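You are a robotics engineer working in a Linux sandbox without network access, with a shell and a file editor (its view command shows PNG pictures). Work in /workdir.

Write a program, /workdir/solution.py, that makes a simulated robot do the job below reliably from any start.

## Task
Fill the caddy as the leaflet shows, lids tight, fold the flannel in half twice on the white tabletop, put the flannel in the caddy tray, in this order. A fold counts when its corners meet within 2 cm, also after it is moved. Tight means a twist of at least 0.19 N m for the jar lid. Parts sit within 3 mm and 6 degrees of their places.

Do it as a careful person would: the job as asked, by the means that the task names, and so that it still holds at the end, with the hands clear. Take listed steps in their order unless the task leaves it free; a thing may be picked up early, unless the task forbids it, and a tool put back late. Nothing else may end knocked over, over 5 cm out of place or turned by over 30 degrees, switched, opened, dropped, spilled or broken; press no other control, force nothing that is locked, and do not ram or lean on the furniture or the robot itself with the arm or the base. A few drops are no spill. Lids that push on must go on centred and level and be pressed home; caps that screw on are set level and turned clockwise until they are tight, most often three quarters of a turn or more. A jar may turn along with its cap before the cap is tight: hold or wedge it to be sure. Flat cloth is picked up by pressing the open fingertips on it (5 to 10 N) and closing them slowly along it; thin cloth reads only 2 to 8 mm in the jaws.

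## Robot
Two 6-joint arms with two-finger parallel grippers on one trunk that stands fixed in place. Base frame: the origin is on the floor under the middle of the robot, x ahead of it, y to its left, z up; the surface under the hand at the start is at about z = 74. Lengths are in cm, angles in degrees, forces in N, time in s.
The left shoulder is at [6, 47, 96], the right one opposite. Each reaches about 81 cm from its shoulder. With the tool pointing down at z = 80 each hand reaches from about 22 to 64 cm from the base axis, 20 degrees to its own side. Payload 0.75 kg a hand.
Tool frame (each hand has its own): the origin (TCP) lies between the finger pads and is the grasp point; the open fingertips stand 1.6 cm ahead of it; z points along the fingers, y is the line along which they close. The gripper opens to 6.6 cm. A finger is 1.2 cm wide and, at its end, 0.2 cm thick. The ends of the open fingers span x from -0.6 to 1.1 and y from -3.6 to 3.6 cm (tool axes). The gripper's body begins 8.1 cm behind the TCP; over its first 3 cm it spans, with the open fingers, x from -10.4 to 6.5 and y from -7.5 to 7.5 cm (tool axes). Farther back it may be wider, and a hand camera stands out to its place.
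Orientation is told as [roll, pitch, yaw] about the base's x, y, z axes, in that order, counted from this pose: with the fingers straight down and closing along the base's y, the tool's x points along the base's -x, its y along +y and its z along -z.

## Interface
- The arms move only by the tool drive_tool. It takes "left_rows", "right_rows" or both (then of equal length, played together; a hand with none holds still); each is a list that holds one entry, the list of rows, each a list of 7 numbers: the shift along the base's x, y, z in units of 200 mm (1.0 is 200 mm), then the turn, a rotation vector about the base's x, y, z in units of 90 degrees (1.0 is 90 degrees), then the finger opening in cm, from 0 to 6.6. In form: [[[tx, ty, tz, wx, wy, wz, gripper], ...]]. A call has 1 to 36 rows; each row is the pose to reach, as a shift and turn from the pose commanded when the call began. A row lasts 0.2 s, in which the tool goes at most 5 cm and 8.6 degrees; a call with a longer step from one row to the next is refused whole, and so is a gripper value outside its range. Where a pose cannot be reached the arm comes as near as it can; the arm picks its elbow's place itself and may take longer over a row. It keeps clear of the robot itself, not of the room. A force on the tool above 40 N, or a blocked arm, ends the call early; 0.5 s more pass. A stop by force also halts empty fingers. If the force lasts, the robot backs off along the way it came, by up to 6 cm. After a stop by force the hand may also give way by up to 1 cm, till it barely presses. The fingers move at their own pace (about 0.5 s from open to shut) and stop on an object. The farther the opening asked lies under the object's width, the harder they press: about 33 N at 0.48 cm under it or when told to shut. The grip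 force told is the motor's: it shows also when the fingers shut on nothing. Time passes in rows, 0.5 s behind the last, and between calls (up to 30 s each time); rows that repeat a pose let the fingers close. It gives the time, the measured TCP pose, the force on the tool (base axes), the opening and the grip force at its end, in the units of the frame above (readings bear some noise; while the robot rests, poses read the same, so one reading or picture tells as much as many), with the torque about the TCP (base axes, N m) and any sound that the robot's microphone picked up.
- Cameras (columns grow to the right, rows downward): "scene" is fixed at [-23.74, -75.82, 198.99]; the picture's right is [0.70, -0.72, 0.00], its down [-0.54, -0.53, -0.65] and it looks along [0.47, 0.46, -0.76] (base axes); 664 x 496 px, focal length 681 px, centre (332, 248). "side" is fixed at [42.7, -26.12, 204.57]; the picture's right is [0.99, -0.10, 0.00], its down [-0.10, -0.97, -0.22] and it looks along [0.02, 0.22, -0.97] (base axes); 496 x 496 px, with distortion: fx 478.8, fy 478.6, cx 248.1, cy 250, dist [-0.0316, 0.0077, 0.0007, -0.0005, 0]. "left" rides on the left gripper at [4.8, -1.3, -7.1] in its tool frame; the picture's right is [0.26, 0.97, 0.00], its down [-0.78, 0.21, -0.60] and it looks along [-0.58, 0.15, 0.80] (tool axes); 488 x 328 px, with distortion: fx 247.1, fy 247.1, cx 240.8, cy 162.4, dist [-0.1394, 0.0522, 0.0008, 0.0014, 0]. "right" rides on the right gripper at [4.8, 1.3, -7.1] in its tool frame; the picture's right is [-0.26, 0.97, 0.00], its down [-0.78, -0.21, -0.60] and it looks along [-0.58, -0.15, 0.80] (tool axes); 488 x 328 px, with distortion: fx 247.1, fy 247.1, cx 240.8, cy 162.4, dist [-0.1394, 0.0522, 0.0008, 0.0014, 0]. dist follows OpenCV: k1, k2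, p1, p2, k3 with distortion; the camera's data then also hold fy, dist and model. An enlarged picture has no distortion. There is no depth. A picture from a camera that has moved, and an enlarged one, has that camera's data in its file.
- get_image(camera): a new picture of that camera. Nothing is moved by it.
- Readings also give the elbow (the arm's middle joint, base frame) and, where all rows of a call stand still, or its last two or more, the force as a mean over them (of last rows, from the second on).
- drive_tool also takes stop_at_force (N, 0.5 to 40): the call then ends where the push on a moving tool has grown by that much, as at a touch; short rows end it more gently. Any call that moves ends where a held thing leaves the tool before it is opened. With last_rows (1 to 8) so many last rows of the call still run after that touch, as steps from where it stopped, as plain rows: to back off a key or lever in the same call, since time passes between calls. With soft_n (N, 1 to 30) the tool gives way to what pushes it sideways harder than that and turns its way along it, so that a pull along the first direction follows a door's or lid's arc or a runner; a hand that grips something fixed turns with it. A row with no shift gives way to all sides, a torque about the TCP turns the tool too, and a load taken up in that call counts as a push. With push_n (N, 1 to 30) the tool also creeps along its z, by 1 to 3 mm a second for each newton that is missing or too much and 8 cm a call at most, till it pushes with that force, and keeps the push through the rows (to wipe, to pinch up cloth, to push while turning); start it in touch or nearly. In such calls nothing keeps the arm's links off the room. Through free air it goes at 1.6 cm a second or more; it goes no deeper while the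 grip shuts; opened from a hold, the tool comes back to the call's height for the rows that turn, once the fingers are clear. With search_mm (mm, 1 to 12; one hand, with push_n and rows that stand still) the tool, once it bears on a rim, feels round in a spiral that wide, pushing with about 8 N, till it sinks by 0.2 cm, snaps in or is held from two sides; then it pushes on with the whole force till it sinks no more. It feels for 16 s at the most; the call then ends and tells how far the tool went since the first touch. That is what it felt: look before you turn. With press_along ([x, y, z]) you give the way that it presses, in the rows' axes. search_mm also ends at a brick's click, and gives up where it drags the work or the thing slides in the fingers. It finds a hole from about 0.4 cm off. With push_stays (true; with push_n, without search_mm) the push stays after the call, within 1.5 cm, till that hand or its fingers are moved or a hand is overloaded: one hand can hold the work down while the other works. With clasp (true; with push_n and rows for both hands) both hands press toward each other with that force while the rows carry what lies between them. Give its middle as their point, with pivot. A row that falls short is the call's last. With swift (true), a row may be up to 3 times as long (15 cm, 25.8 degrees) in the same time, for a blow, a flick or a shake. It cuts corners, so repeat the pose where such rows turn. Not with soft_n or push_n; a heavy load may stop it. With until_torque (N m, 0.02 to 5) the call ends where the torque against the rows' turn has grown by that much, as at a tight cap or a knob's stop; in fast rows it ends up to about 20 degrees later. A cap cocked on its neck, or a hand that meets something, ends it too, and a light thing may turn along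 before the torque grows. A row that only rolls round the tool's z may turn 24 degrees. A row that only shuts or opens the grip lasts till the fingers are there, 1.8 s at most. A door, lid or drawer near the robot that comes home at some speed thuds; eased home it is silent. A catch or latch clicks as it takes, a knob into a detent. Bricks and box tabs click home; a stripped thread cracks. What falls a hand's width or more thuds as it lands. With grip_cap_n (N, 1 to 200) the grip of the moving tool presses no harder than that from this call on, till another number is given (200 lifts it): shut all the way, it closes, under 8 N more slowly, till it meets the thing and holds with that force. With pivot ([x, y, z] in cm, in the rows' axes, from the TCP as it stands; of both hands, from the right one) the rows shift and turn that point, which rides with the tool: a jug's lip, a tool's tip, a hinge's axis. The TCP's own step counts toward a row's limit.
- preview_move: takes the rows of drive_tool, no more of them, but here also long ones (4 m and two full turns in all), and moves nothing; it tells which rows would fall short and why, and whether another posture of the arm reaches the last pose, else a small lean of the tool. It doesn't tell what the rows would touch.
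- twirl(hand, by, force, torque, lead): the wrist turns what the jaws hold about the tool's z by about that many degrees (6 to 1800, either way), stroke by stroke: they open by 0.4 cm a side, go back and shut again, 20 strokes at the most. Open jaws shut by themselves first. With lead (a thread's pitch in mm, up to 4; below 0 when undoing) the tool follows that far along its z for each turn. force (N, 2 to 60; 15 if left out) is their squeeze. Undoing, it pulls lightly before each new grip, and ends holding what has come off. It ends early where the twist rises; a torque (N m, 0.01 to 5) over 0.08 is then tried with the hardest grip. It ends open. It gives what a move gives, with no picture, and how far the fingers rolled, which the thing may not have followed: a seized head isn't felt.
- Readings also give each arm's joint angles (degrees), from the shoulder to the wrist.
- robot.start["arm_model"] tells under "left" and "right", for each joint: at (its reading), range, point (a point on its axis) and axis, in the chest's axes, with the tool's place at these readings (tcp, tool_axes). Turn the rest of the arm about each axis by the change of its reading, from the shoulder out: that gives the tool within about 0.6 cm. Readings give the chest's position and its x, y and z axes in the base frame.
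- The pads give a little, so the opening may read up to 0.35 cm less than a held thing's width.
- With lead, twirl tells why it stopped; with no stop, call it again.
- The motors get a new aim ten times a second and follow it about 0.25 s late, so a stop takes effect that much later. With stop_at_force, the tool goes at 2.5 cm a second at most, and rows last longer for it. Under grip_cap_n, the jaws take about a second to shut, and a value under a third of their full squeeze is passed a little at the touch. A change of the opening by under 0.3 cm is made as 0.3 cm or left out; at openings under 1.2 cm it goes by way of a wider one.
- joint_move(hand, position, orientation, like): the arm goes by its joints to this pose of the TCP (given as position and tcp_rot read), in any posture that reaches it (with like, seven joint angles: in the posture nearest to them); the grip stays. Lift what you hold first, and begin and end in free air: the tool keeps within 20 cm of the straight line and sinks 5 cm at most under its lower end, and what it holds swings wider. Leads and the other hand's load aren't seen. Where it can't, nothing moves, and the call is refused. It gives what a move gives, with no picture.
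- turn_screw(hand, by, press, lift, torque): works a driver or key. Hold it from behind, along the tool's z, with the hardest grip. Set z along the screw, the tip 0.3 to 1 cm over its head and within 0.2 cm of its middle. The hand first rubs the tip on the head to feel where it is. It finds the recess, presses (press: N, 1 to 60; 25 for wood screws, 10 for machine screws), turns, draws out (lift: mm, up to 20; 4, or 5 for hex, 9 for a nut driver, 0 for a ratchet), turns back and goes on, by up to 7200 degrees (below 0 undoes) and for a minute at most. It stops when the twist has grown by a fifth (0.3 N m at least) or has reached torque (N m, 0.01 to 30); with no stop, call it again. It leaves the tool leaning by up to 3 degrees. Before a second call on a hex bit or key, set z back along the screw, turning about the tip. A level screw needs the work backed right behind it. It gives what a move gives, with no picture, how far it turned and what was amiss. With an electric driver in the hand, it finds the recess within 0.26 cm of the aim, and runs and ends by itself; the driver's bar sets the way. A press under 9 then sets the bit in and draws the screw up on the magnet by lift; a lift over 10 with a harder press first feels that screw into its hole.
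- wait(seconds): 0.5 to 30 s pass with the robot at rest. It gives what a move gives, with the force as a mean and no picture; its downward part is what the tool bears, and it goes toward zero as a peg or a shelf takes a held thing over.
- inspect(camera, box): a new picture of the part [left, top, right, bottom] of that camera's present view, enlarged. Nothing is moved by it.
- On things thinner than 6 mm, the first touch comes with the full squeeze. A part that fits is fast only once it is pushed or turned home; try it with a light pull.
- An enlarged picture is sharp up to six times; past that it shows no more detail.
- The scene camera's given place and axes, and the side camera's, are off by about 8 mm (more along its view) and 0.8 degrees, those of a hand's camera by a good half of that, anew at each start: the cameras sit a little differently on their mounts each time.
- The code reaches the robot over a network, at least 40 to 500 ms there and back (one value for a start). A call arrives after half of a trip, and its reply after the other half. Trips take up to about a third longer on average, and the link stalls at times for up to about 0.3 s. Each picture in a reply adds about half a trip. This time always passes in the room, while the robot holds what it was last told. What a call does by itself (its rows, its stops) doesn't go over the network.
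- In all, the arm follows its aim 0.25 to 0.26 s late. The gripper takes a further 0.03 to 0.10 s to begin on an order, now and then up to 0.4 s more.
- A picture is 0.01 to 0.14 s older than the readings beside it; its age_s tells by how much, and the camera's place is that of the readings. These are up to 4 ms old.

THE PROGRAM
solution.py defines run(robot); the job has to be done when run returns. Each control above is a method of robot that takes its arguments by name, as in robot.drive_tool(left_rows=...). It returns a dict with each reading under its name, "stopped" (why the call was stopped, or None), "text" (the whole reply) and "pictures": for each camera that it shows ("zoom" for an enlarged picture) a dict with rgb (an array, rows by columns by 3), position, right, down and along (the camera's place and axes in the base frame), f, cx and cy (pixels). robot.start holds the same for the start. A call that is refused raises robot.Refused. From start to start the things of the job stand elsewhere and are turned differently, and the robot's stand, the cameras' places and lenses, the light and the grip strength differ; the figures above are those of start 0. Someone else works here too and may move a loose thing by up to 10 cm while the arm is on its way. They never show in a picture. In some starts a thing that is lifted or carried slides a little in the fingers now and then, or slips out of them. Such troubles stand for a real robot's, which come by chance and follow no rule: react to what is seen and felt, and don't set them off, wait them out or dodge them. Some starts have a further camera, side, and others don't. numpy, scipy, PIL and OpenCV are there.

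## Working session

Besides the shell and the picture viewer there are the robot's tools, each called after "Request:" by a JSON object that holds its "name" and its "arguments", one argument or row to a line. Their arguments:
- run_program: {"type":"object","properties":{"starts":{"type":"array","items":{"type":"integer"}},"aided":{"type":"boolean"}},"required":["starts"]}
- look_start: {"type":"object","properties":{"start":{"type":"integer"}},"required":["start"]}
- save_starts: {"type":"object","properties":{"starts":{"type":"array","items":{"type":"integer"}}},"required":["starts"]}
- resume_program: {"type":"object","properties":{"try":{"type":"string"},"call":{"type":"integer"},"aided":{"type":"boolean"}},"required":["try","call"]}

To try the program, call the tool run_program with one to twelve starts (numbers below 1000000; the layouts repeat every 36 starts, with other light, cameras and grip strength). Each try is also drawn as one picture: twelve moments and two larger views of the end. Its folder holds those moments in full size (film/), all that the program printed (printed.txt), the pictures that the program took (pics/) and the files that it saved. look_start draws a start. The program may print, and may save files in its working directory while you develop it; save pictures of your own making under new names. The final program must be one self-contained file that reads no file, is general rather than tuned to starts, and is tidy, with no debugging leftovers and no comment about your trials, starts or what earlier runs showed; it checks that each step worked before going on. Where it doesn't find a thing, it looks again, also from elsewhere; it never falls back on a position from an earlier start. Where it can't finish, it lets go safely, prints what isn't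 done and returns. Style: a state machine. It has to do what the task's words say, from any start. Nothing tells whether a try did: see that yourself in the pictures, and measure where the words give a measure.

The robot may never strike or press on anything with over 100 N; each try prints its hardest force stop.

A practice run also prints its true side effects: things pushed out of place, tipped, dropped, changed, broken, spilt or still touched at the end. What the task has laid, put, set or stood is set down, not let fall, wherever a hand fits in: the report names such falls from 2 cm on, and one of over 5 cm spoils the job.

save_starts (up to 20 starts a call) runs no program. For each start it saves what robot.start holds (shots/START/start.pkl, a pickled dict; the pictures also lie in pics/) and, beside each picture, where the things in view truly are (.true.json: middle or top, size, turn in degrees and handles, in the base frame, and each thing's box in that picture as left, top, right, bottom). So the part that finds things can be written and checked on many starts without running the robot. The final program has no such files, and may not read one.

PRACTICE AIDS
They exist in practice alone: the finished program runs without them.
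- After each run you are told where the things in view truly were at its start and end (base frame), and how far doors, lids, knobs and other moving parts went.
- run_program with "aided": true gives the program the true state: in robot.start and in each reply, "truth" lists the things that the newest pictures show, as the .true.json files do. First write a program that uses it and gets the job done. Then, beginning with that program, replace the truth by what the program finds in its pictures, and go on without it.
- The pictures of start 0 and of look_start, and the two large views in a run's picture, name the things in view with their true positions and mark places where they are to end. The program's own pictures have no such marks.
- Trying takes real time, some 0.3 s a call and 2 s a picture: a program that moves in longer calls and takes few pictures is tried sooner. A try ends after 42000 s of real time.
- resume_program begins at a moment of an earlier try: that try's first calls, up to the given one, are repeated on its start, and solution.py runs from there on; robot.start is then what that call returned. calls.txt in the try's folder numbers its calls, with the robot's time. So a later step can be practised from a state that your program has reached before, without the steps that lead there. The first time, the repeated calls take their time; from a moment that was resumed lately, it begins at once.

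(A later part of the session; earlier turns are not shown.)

```bash
cd /workdir; cat src/30_view.py src/35_caddy.py src/40_eyes.py
```

```text
# ---------------------------------------------------------------- pictures

# Ranges of log(red/green), log(blue/green) and brightness, with the tabletop as white.
ANY = (-9.0, 9.0)
MATERIALS = {
    "walnut": ((0.14, 0.65), (-0.60, -0.04), (0.08, 0.58)),
    "light": ((-0.15, 0.17), (-0.35, 0.15), (0.26, 9.0)),
    "white": ((-0.12, 0.12), (-0.12, 0.14), (0.50, 9.0)),
    "grey": ((-0.14, 0.14), (-0.16, 0.16), (0.18, 0.95)),
    "black": ((-0.30, 0.25), (-0.30, 0.35), (-9.0, 0.27)),
    "teal": ((-9.0, -0.40), (-0.22, 0.30), ANY),
    "blue": ((-9.0, -0.18), (0.38, 9.0), ANY),
    "red": ((0.70, 9.0), (-0.45, 0.35), ANY),
    "yellow": ((-0.05, 0.55), (-9.0, -0.80), (0.25, 9.0)),
    "beech": ((0.10, 0.40), (-0.78, -0.24), (0.42, 9.0)),
    "purple": ((0.14, 0.80), (0.22, 1.10), ANY),
}


def given_pose(picture):
    u, _, v = np.linalg.svd(np.stack([picture["right"], picture["down"], picture["along"]], 1))
    return frame(u @ v, picture["position"])


def sample(image, uv):
    """Bilinear lookup at pixel coordinates of any shape; zero outside the picture."""
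    flat = np.asarray(uv, np.float32).reshape(-1, 2)
    grid = np.resize(flat, (len(flat) // 1024 + 1, 1024, 2)) if len(flat) else np.zeros((1, 1, 2), np.float32)
    values = cv2.remap(image, grid[..., 0], grid[..., 1], cv2.INTER_LINEAR)
    return values.reshape(-1, *image.shape[2:])[:len(flat)].reshape(uv.shape[:-1] + image.shape[2:])


def white_of(rgb):
    """The colour of the tabletop: the common colour among the bright, unclipped pixels."""
    pixels = cv2.GaussianBlur(rgb.astype(np.float32), (0, 0), 1.5)[::3, ::3].reshape(-1, 3)
    pixels = pixels[(pixels.max(1) < 245) & (pixels.min(1) > 10)]
    pixels = pixels[pixels.min(1) >= np.percentile(pixels.min(1), 88)]
    blueness = pixels[:, 2] / pixels[:, 0]
    return np.median((pixels / pixels[:, 1:2])[blueness >= np.percentile(blueness, 40)], axis=0)


class View:
    """A white-balanced picture with its camera's lens and pose."""

    def __init__(self, picture, pose, white):
        self.pose = pose
        self.focal = np.array([picture["f"], picture.get("fy", picture["f"])])
        self.centre = np.array([picture["cx"], picture["cy"]]) - 0.5
        self.dist = np.array(picture.get("dist", np.zeros(5)), float)
        image = cv2.GaussianBlur(picture["rgb"].astype(np.float32), (0, 0), 0.7) / white.astype(np.float32)
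        self.image = image / max(float(np.percentile(image[..., 1], 92)), 100.0)
        self.size = np.array(image.shape[1::-1])
        logs = np.log(cv2.GaussianBlur(self.image, (0, 0), 0.7) + 0.03)
        self.features = (logs[..., 0] - logs[..., 1], logs[..., 2] - logs[..., 1], self.image[..., 1])
        self.clear = np.ones(image.shape[:2], np.float32)
        self.maps = {}

    @property
    def eye(self):
        return self.pose[:3, 3]

    def material(self, name):
        """For each pixel, how well (0 to 1) its colour fits the material."""
        if name not in self.maps:
            fit = np.ones_like(self.clear)
            for feature, (low, high) in zip(self.features, MATERIALS[name]):
                fit *= np.clip(np.minimum(feature - low, high - feature) / 0.08 + 0.5, 0, 1)
            self.maps[name] = fit
        return self.maps[name]

    def image_of(self, local):
        """Pixel coordinates of points given in the camera's own frame."""
        flat = local[..., :2] / np.maximum(local[..., 2:], 0.3)
        if self.dist.any():
            k1, k2, p1, p2, _ = self.dist
            x, y = flat[..., 0], flat[..., 1]
            r2 = x * x + y * y
            radial = 1 + r2 * (k1 + r2 * k2)
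            flat = np.stack([x * radial + 2 * p1 * x * y + p2 * (r2 + 2 * x * x),
                             y * radial + p1 * (r2 + 2 * y * y) + 2 * p2 * x * y], -1)
        return flat * self.focal + self.centre

    def project(self, points):
        return self.image_of(carry(inverse(self.pose), points))

    def rays(self, uv):
        """Unit directions, in the base frame, through pixels."""
        flat = ((np.asarray(uv, float) - self.centre) / self.focal).reshape(-1, 1, 2)
        if self.dist.any() and len(flat):
            flat = cv2.undistortPoints(flat, np.eye(3), self.dist)
        flat = flat.reshape(*np.shape(uv)[:-1], 2)
        return unit(np.concatenate([flat, np.ones_like(flat[..., :1])], -1) @ self.pose[:3, :3].T)

    def on_level(self, uv, z):
        rays = self.rays(uv)
        return self.eye + rays * ((z - self.eye[2]) / np.minimum(rays[..., 2:], -1e-3))

    def hide(self, points, margin=2):
        """Rule out the pixels covered by the convex hull of the points."""
        local = carry(inverse(self.pose), points)
        local = local[local[:, 2] > 0.5]
        if len(local) > 2:
            pairs = local[:, None, None] + np.linspace(0, 1, 6)[:, None] * (local[None, :, None] - local[:, None, None])
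            uv = np.clip(self.image_of(pairs.reshape(-1, 3)), -3000, 3000)
            hull = cv2.convexHull(np.round(uv).astype(np.int32))
            cv2.fillConvexPoly(self.clear, hull, 0)
            cv2.polylines(self.clear, [hull], True, 0, 2 * margin)


# Points on a model's edges, the way each edge runs and faces, and the materials on its two sides.
Edges = namedtuple("Edges", "points along outward inner outer")
Matches = namedtuple("Matches", "view points targets normals expected")


def edge_pixels(view, pose, edges):
    """Where the edges lie in the picture, and their normals there."""
    uv, ahead, aside = (view.project(carry(pose, edges.points + step))
                        for step in (0, 0.02 * edges.along, 0.02 * edges.outward))
    normals = unit(ahead - uv)[:, ::-1] * [1, -1]
    return uv, normals * np.sign(((aside - uv) * normals).sum(1, keepdims=True))


def side_fit(view, names, others, uv):
    """How well the pixels fit each edge's material; for a background, how badly the other side's."""
    fit = np.ones(uv.shape[:-1], np.float32)
    for name, other in set(zip(names, others)):
        rows = (names == name) & (others == other)
        if name:
            fit[rows] = sample(view.material(name), uv[rows])
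        elif other not in ("white", "grey"):
            fit[rows] = 1 - sample(view.material(other), uv[rows])
    return fit * sample(view.clear, uv)


def match_edges(view, pose, edges, reach):
    """Search across each edge, up to reach pixels, for the change between its two materials."""
    uv, normals = edge_pixels(view, pose, edges)
    offsets = np.arange(-reach - 3, reach + 3.1, 0.5)
    line = uv[:, None] + offsets[:, None] * normals[:, None]
    colours = sample(view.image, line)
    change = length(colours[:, 8:-4] - colours[:, 4:-8])
    fit = (side_fit(view, edges.inner, edges.outer, line[:, :-12])
           * side_fit(view, edges.outer, edges.inner, line[:, 12:]))
    offsets = offsets[6:-6]
    peaks = np.zeros(change.shape, bool)
    peaks[:, 1:-1] = (change[:, 1:-1] >= change[:, :-2]) & (change[:, 1:-1] > change[:, 2:])
    strength = change * fit * peaks
    score = (np.minimum(strength, 0.15) + 0.1 * strength) * np.exp(-0.5 * (offsets / reach) ** 2)
    rows, best = np.arange(len(uv)), np.clip(score.argmax(1), 1, len(offsets) - 2)
    a, b, c = (change[rows, best + k] for k in (-1, 0, 1))
    found = offsets[best] + 0.5 * np.clip(0.5 * (a - c) / np.minimum(a - 2 * b + c, -1e-6), -1, 1)
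    visible = sample(view.clear, line[:, len(line[0]) // 2 + np.array([-6, 6])]).min(1) > 0.9
    good = (strength[rows, best] > 0.035) & visible
    return Matches(view, edges.points[good], (uv + found[:, None] * normals)[good], normals[good],
                   int(visible.sum()))


def misses(matches, pose):
    """Distances, in pixels, from the model's edges to those found."""
    return ((matches.view.project(carry(pose, matches.points)) - matches.targets) * matches.normals).sum(1)


def best_shift(view, pose, edges, reach):
    """The shift in pixels, up to reach, at which the edges fit the picture best."""
    uv, normals = edge_pixels(view, pose, edges)
    steps = np.linspace(-reach, reach, 31)
    shifts = np.stack(np.meshgrid(steps, steps), -1).reshape(-1, 2)
    gap = max(3.0, reach / 10)
    inner = side_fit(view, edges.inner, edges.outer, (uv - gap * normals)[:, None] + shifts)
    outer = side_fit(view, edges.outer, edges.inner, (uv + gap * normals)[:, None] + shifts)
    return shifts[(inner * outer).sum(0).argmax()]


Fit = namedtuple("Fit", "pose values spread information support count")


def fit_model(views, edges_of, pose_of, spread, reaches=(8, 5, 3, 2), values=None):
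    """Fit a model's edges to pictures.

    pose_of(values) is the model's pose; each value is zero give or take its
    spread. support is the share of the edges in sight that were found in place.
    """
    spread = np.asarray(spread, float)
    values = np.zeros(len(spread)) if values is None else np.array(values, float)
    for reach in reaches:
        pose = pose_of(values)
        found = [match_edges(view, pose, edges_of(view, pose), reach) for view in views]
        width = max(0.6, reach / 4)
        for _ in range(4):
            miss, *moved = (np.concatenate([misses(m, pose_of(values + step)) for m in found])
                            for step in np.vstack([0 * spread, 1e-3 * np.eye(len(spread))]))
            slopes = (np.array(moved) - miss).T / 1e-3
            weights = 1 / (1 + (miss / width) ** 2) / (1.0 + width) ** 2
            information = slopes.T @ (slopes * weights[:, None])
            total = information + np.diag(spread ** -2.0)
            values = values - np.linalg.solve(total, slopes.T @ (weights * miss) + values / spread ** 2)
    count = int((np.abs(miss) < 1.2).sum())
    return Fit(pose_of(values), values, np.sqrt(np.diag(np.linalg.inv(total))), information,
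               count / max(1, sum(m.expected for m in found)), count)
# ---------------------------------------------------------------- the caddy

# In the caddy's own frame: origin under its middle, y from the holes toward the tray.
CADDY_HALF = np.array([10.2, 14.8])
CADDY_TOP = 2.96
CADDY_FLOOR = 0.95
TRAY_MIDDLE = np.array([0.0, 4.6])
TRAY_HALF = 9.39
HOLES = {"jar": (-6.4, -10.0, 2.65), "bottle": (0.8, -12.0, 1.65),
         "loupe": (7.4, -12.0, 1.54), "brush": (4.0, -7.0, 0.84)}


def circle(count):
    angles = np.linspace(0, 2 * math.pi, count, endpoint=False)
    return np.stack([np.cos(angles), np.sin(angles)], 1)


def rectangle(half, count):
    """Points along a rectangle's sides, with their outward normals."""
    normals = np.repeat(circle(4).round(), count, axis=0)
    slide = np.tile(np.linspace(-0.93, 0.93, count), 4)[:, None]
    return (normals + slide * normals[:, ::-1]) * half, normals


def with_height(flat, z):
    return np.concatenate([flat, np.broadcast_to(np.asarray(z, float)[..., None], flat.shape[:-1] + (1,))], -1)


def caddy_edges(view, pose):
    """The edges between wood and tabletop or felt that this camera can see."""
    eye = carry(inverse(pose), view.eye)
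    rim, normals = rectangle(CADDY_HALF, 28)
    turned_away = ((eye[:2] - rim) * normals).sum(1) < 0
    pieces = [(with_height(rim, CADDY_TOP)[turned_away], normals[turned_away])]
    rim, normals = rectangle(TRAY_HALF, 28)
    hollows = [(TRAY_MIDDLE, rim, -normals, lambda d: np.abs(d).max(1) < TRAY_HALF - 0.15)]
    for x, y, radius in HOLES.values():
        ring = circle(round(18 * radius))
        hollows.append((np.array([x, y]), ring * radius, -ring, lambda d, r=radius: length(d) < r - 0.15))
    for middle, rim, normals, inside in hollows:
        for z, other in ((CADDY_TOP, CADDY_FLOOR), (CADDY_FLOOR, CADDY_TOP)):
            through = eye[:2] + (middle + rim - eye[:2]) * (other - eye[2]) / (z - eye[2])
            seen = inside(through - middle)
            pieces.append((with_height(middle + rim, z)[seen], normals[seen]))
    points, normals = (np.vstack(column) for column in zip(*pieces))
    outward = with_height(normals, 0.0)
    return Edges(points, np.cross(UP, outward), outward,
                 np.full(len(points), "walnut"), np.full(len(points), "light"))


def table_pose(x, y, yaw):
    """Pose of a thing that stands on the table; yaw in degrees."""
    return frame(rot_z(math.radians(yaw)), (x, y, TABLE_Z))


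def table_values(pose):
    return np.array([pose[0, 3], pose[1, 3], math.degrees(heading(pose[:3, 0]))])


def table_grid(step, low=(12.0, -60.0), high=(80.0, 70.0)):
    """Points on the tabletop's plane; rows go with y and columns with x."""
    xs, ys = (np.arange(a, b, step) for a, b in zip(low, high))
    return with_height(np.stack(np.meshgrid(xs, ys), -1), TABLE_Z)


def search_caddy(view):
    """The likeliest pose of the caddy in a picture of the table, and a score up to 1."""
    step = 0.6
    grid = table_grid(step)
    uv = view.project(grid + 2.5 * UP)
    wood, light = (sample(view.material(name) * view.clear, uv) for name in ("walnut", "light"))
    cells = np.arange(-35, 36) * step
    around = np.stack(np.meshgrid(cells, cells), -1)
    found = []
    for yaw in range(0, 360, 4):
        local = around @ rot_z(math.radians(yaw))[:2, :2]
        outside = (np.abs(local) - CADDY_HALF).max(-1)
        off_tray = np.abs(local - TRAY_MIDDLE).max(-1) - TRAY_HALF
        solid = (outside < 0) & (off_tray > -0.2)
        for x, y, radius in HOLES.values():
            solid &= length(local - (x, y)) > radius
        on_deck = local[..., 1] < TRAY_MIDDLE[1] - TRAY_HALF
        score = 1.0
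        for colour, zone in ((wood, solid & on_deck), (wood, solid & ~on_deck), (light, off_tray < -1.2),
                             (light, (outside > 1.0) & (outside < 3.0))):
            score = score * cv2.filter2D(colour, -1, (zone / zone.sum()).astype(np.float32),
                                         borderType=cv2.BORDER_CONSTANT).clip(0.02, 1)
        row, column = np.unravel_index(score.argmax(), score.shape)
        found.append((float(score[row, column]), table_pose(*grid[row, column, :2], yaw)))
    return max(found, key=lambda entry: entry[0])


def sight_caddy(view, pose, doubt):
    """The caddy's full pose as this picture shows it, given a guess off by up to doubt degrees."""
    reaches = (3, 2)
    if doubt > 0.5:
        shift = best_shift(view, pose, caddy_edges(view, pose), view.focal[0] * math.radians(doubt))
        aimed = np.degrees(shift / view.focal)
        pose = view.pose @ nudge([0, 0, 0, -aimed[1], aimed[0], 0]) @ inverse(view.pose) @ pose
        reaches = (14, 10, 7, 4, 3, 2, 2)
    return fit_model([view], caddy_edges, lambda v: pose @ nudge(v), [2, 2, 2, 4, 4, 6], reaches)
# ---------------------------------------------------------------- cameras and calibration

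def finger_points(width):
    """Corners of the two fingers, in the tool frame."""
    sections = ((1.6, 0.62, 0.25), (-5.0, 2.3, 2.9))
    return [np.array([(x, side * (width / 2 + y), z) for z, half, thick in sections
                      for x in (-half, half) for y in (0, thick)]) for side in (-1, 1)]


Sighting = namedtuple("Sighting", "camera q relative weight stand")


class Eyes:
    """Takes pictures, and keeps arms, cameras and caddy in one common frame."""

    ARM_SPREAD = np.array([1.2, 0.5, 0.5, 2.5, 2.5, 2.5, 0.35, 0.35, 0.4, 0.35, 0.35, 0.35])

    def __init__(self, rig):
        self.rig = rig
        pictures = rig.robot.start["pictures"]
        self.arms = {arm.side: arm for arm in rig.arms}
        self.lenses = {name: View(picture, given_pose(picture), np.ones(3)) for name, picture in pictures.items()}
        self.white = {name: white_of(picture["rgb"]) for name, picture in pictures.items()}
        self.fixed = {name: given_pose(pictures[name]) for name in pictures if name not in self.arms}
        self.errors = np.zeros(24)
        self.sightings = []
        self.stands = []

    @property
    def caddy(self):
        return table_pose(*self.stands[-1])

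    def camera_pose(self, camera):
        arm = self.arms.get(camera)
        return arm.pose @ arm.mount if arm else self.fixed[camera]

    def look(self, camera, at=None, radius=0.0):
        """A new picture; given a point and a radius, enlarged to show that ball."""
        box = None if at is None else self.box(camera, at, radius)
        if box:
            picture = self.rig.robot.inspect(camera=camera, box=box)["pictures"]["zoom"]
        else:
            picture = self.rig.robot.get_image(camera=camera)["pictures"][camera]
        arm = self.arms.get(camera)
        if arm:
            arm.q = arm.kin.backward(given_pose(picture) @ inverse(arm.given_mount))
        view = View(picture, self.camera_pose(camera), self.white[camera])
        if arm:
            for finger in finger_points(arm.width):
                view.hide(carry(arm.pose, finger))
        return view

    def box(self, camera, at, radius):
        lens = self.lenses[camera]
        local = carry(inverse(self.camera_pose(camera)), at)
        half = max(lens.focal[0] * radius / max(local[2], 1.0), lens.size[1] / 12)
        if half > 0.45 * lens.size[1]:
            return None
        middle = np.clip(lens.image_of(local), half, lens.size - half)
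        return [int(v) for v in (*(middle - half), *(middle + half))]

    def note(self, arm, view, fit):
        """Keep what a hand's picture of the caddy tells about the arm."""
        noise = np.linalg.inv(fit.information + 1e-2 * np.eye(6)) + np.diag([0.02] * 3 + [0.04] * 3) ** 2
        self.sightings.append(Sighting(arm.side, arm.q.copy(), inverse(view.pose) @ fit.pose,
                                       np.linalg.cholesky(np.linalg.inv(noise)).T, len(self.stands) - 1))

    def residuals(self, values, sightings):
        result = []
        for seen in sightings:
            arm = self.arms[seen.camera]
            errors = values[:12] if arm is self.rig.left else values[12:24]
            camera = arm.kin.forward(seen.q + np.radians(errors[:6])) @ arm.given_mount @ nudge(errors[6:])
            off = inverse(camera @ seen.relative) @ table_pose(*values[24 + 3 * seen.stand:][:3])
            result.append(seen.weight @ np.append(off[:3, 3], np.degrees(cv2.Rodrigues(off[:3, :3])[0])))
        return np.array(result)

    def adjust(self):
        """Fit joint zeros, camera mounts and the caddy's stands to all sightings."""
        first = np.concatenate([self.errors, *self.stands])
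        middle = np.where(np.arange(len(first)) < 24, 0.0, first)
        spread = np.concatenate([self.ARM_SPREAD, self.ARM_SPREAD, [3.0, 3.0, 6.0] * len(self.stands)])

        def cost(values):
            off = self.residuals(values, self.sightings)
            off = off / (1 + (length(off)[:, None] / 4) ** 2) ** 0.25
            return np.append(off, (values - middle) / spread)

        values = least_squares(cost, first, x_scale=spread, max_nfev=12).x
        self.errors, self.stands = values[:24], list(values[24:].reshape(-1, 3))
        for arm, errors in zip(self.rig.arms, self.errors.reshape(2, 12)):
            arm.zero, arm.mount = np.radians(errors[:6]), arm.given_mount @ nudge(errors[6:])
        return length(self.residuals(values, self.sightings))


def aim_camera(arm, rotation, target, distance):
    """The hand's pose at which its camera sees the target ahead of the fingertips."""
    sight = rotation @ arm.mount[:3, :3] @ unit(np.array([0.0, -0.25, 1.0]))
    return frame(rotation, target - distance * sight - rotation @ arm.mount[:3, 3])


def calibration_poses(arm, caddy, count):
    """Poses that show the caddy to the hand's camera and differ as much as can be."""
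    target, poses = carry(caddy, [0.0, -3.0, 2.0]), []
    outward = arm.bearing(target)
    near = arm.side == "right"
    for yaw in np.radians(np.arange(-100, 101, 20)) + outward:
        for lean in np.radians([0, 15, 30] if near else [0, 15, 30, 45]):
            for way in np.radians([-120, -60, 0, 60, 120] if lean else [0]) + outward:
                for distance in (22, 28, 36) if near else (30, 40, 50, 60):
                    pose = aim_camera(arm, hand_rotation(yaw, lean, way), target, distance)
                    x, y, z = pose[:3, 3] - TABLE_Z * UP
                    q = arm.joints_for(pose)
                    if (arm.reaches(pose, 40) and 15 < z < 32 and 20 < x < 44 + 0.3 * z and abs(q[3]) < 0.8
                            and abs(q[5]) < 2.2 and pose[2, 0] > -0.2):
                        poses.append((q * [0.5, 1, 1, 2, 2, 1], pose))
    joints = np.array([q for q, _ in poses])
    chosen = [int(length(joints - joints.mean(0)).argmin())]
    while len(chosen) < count:
        chosen.append(int(length(joints[:, None] - joints[chosen]).min(1).argmax()))
    return [poses[k][1] for k in chosen[:1] + sorted(chosen[1:], key=lambda k: joints[k, 5])]
```

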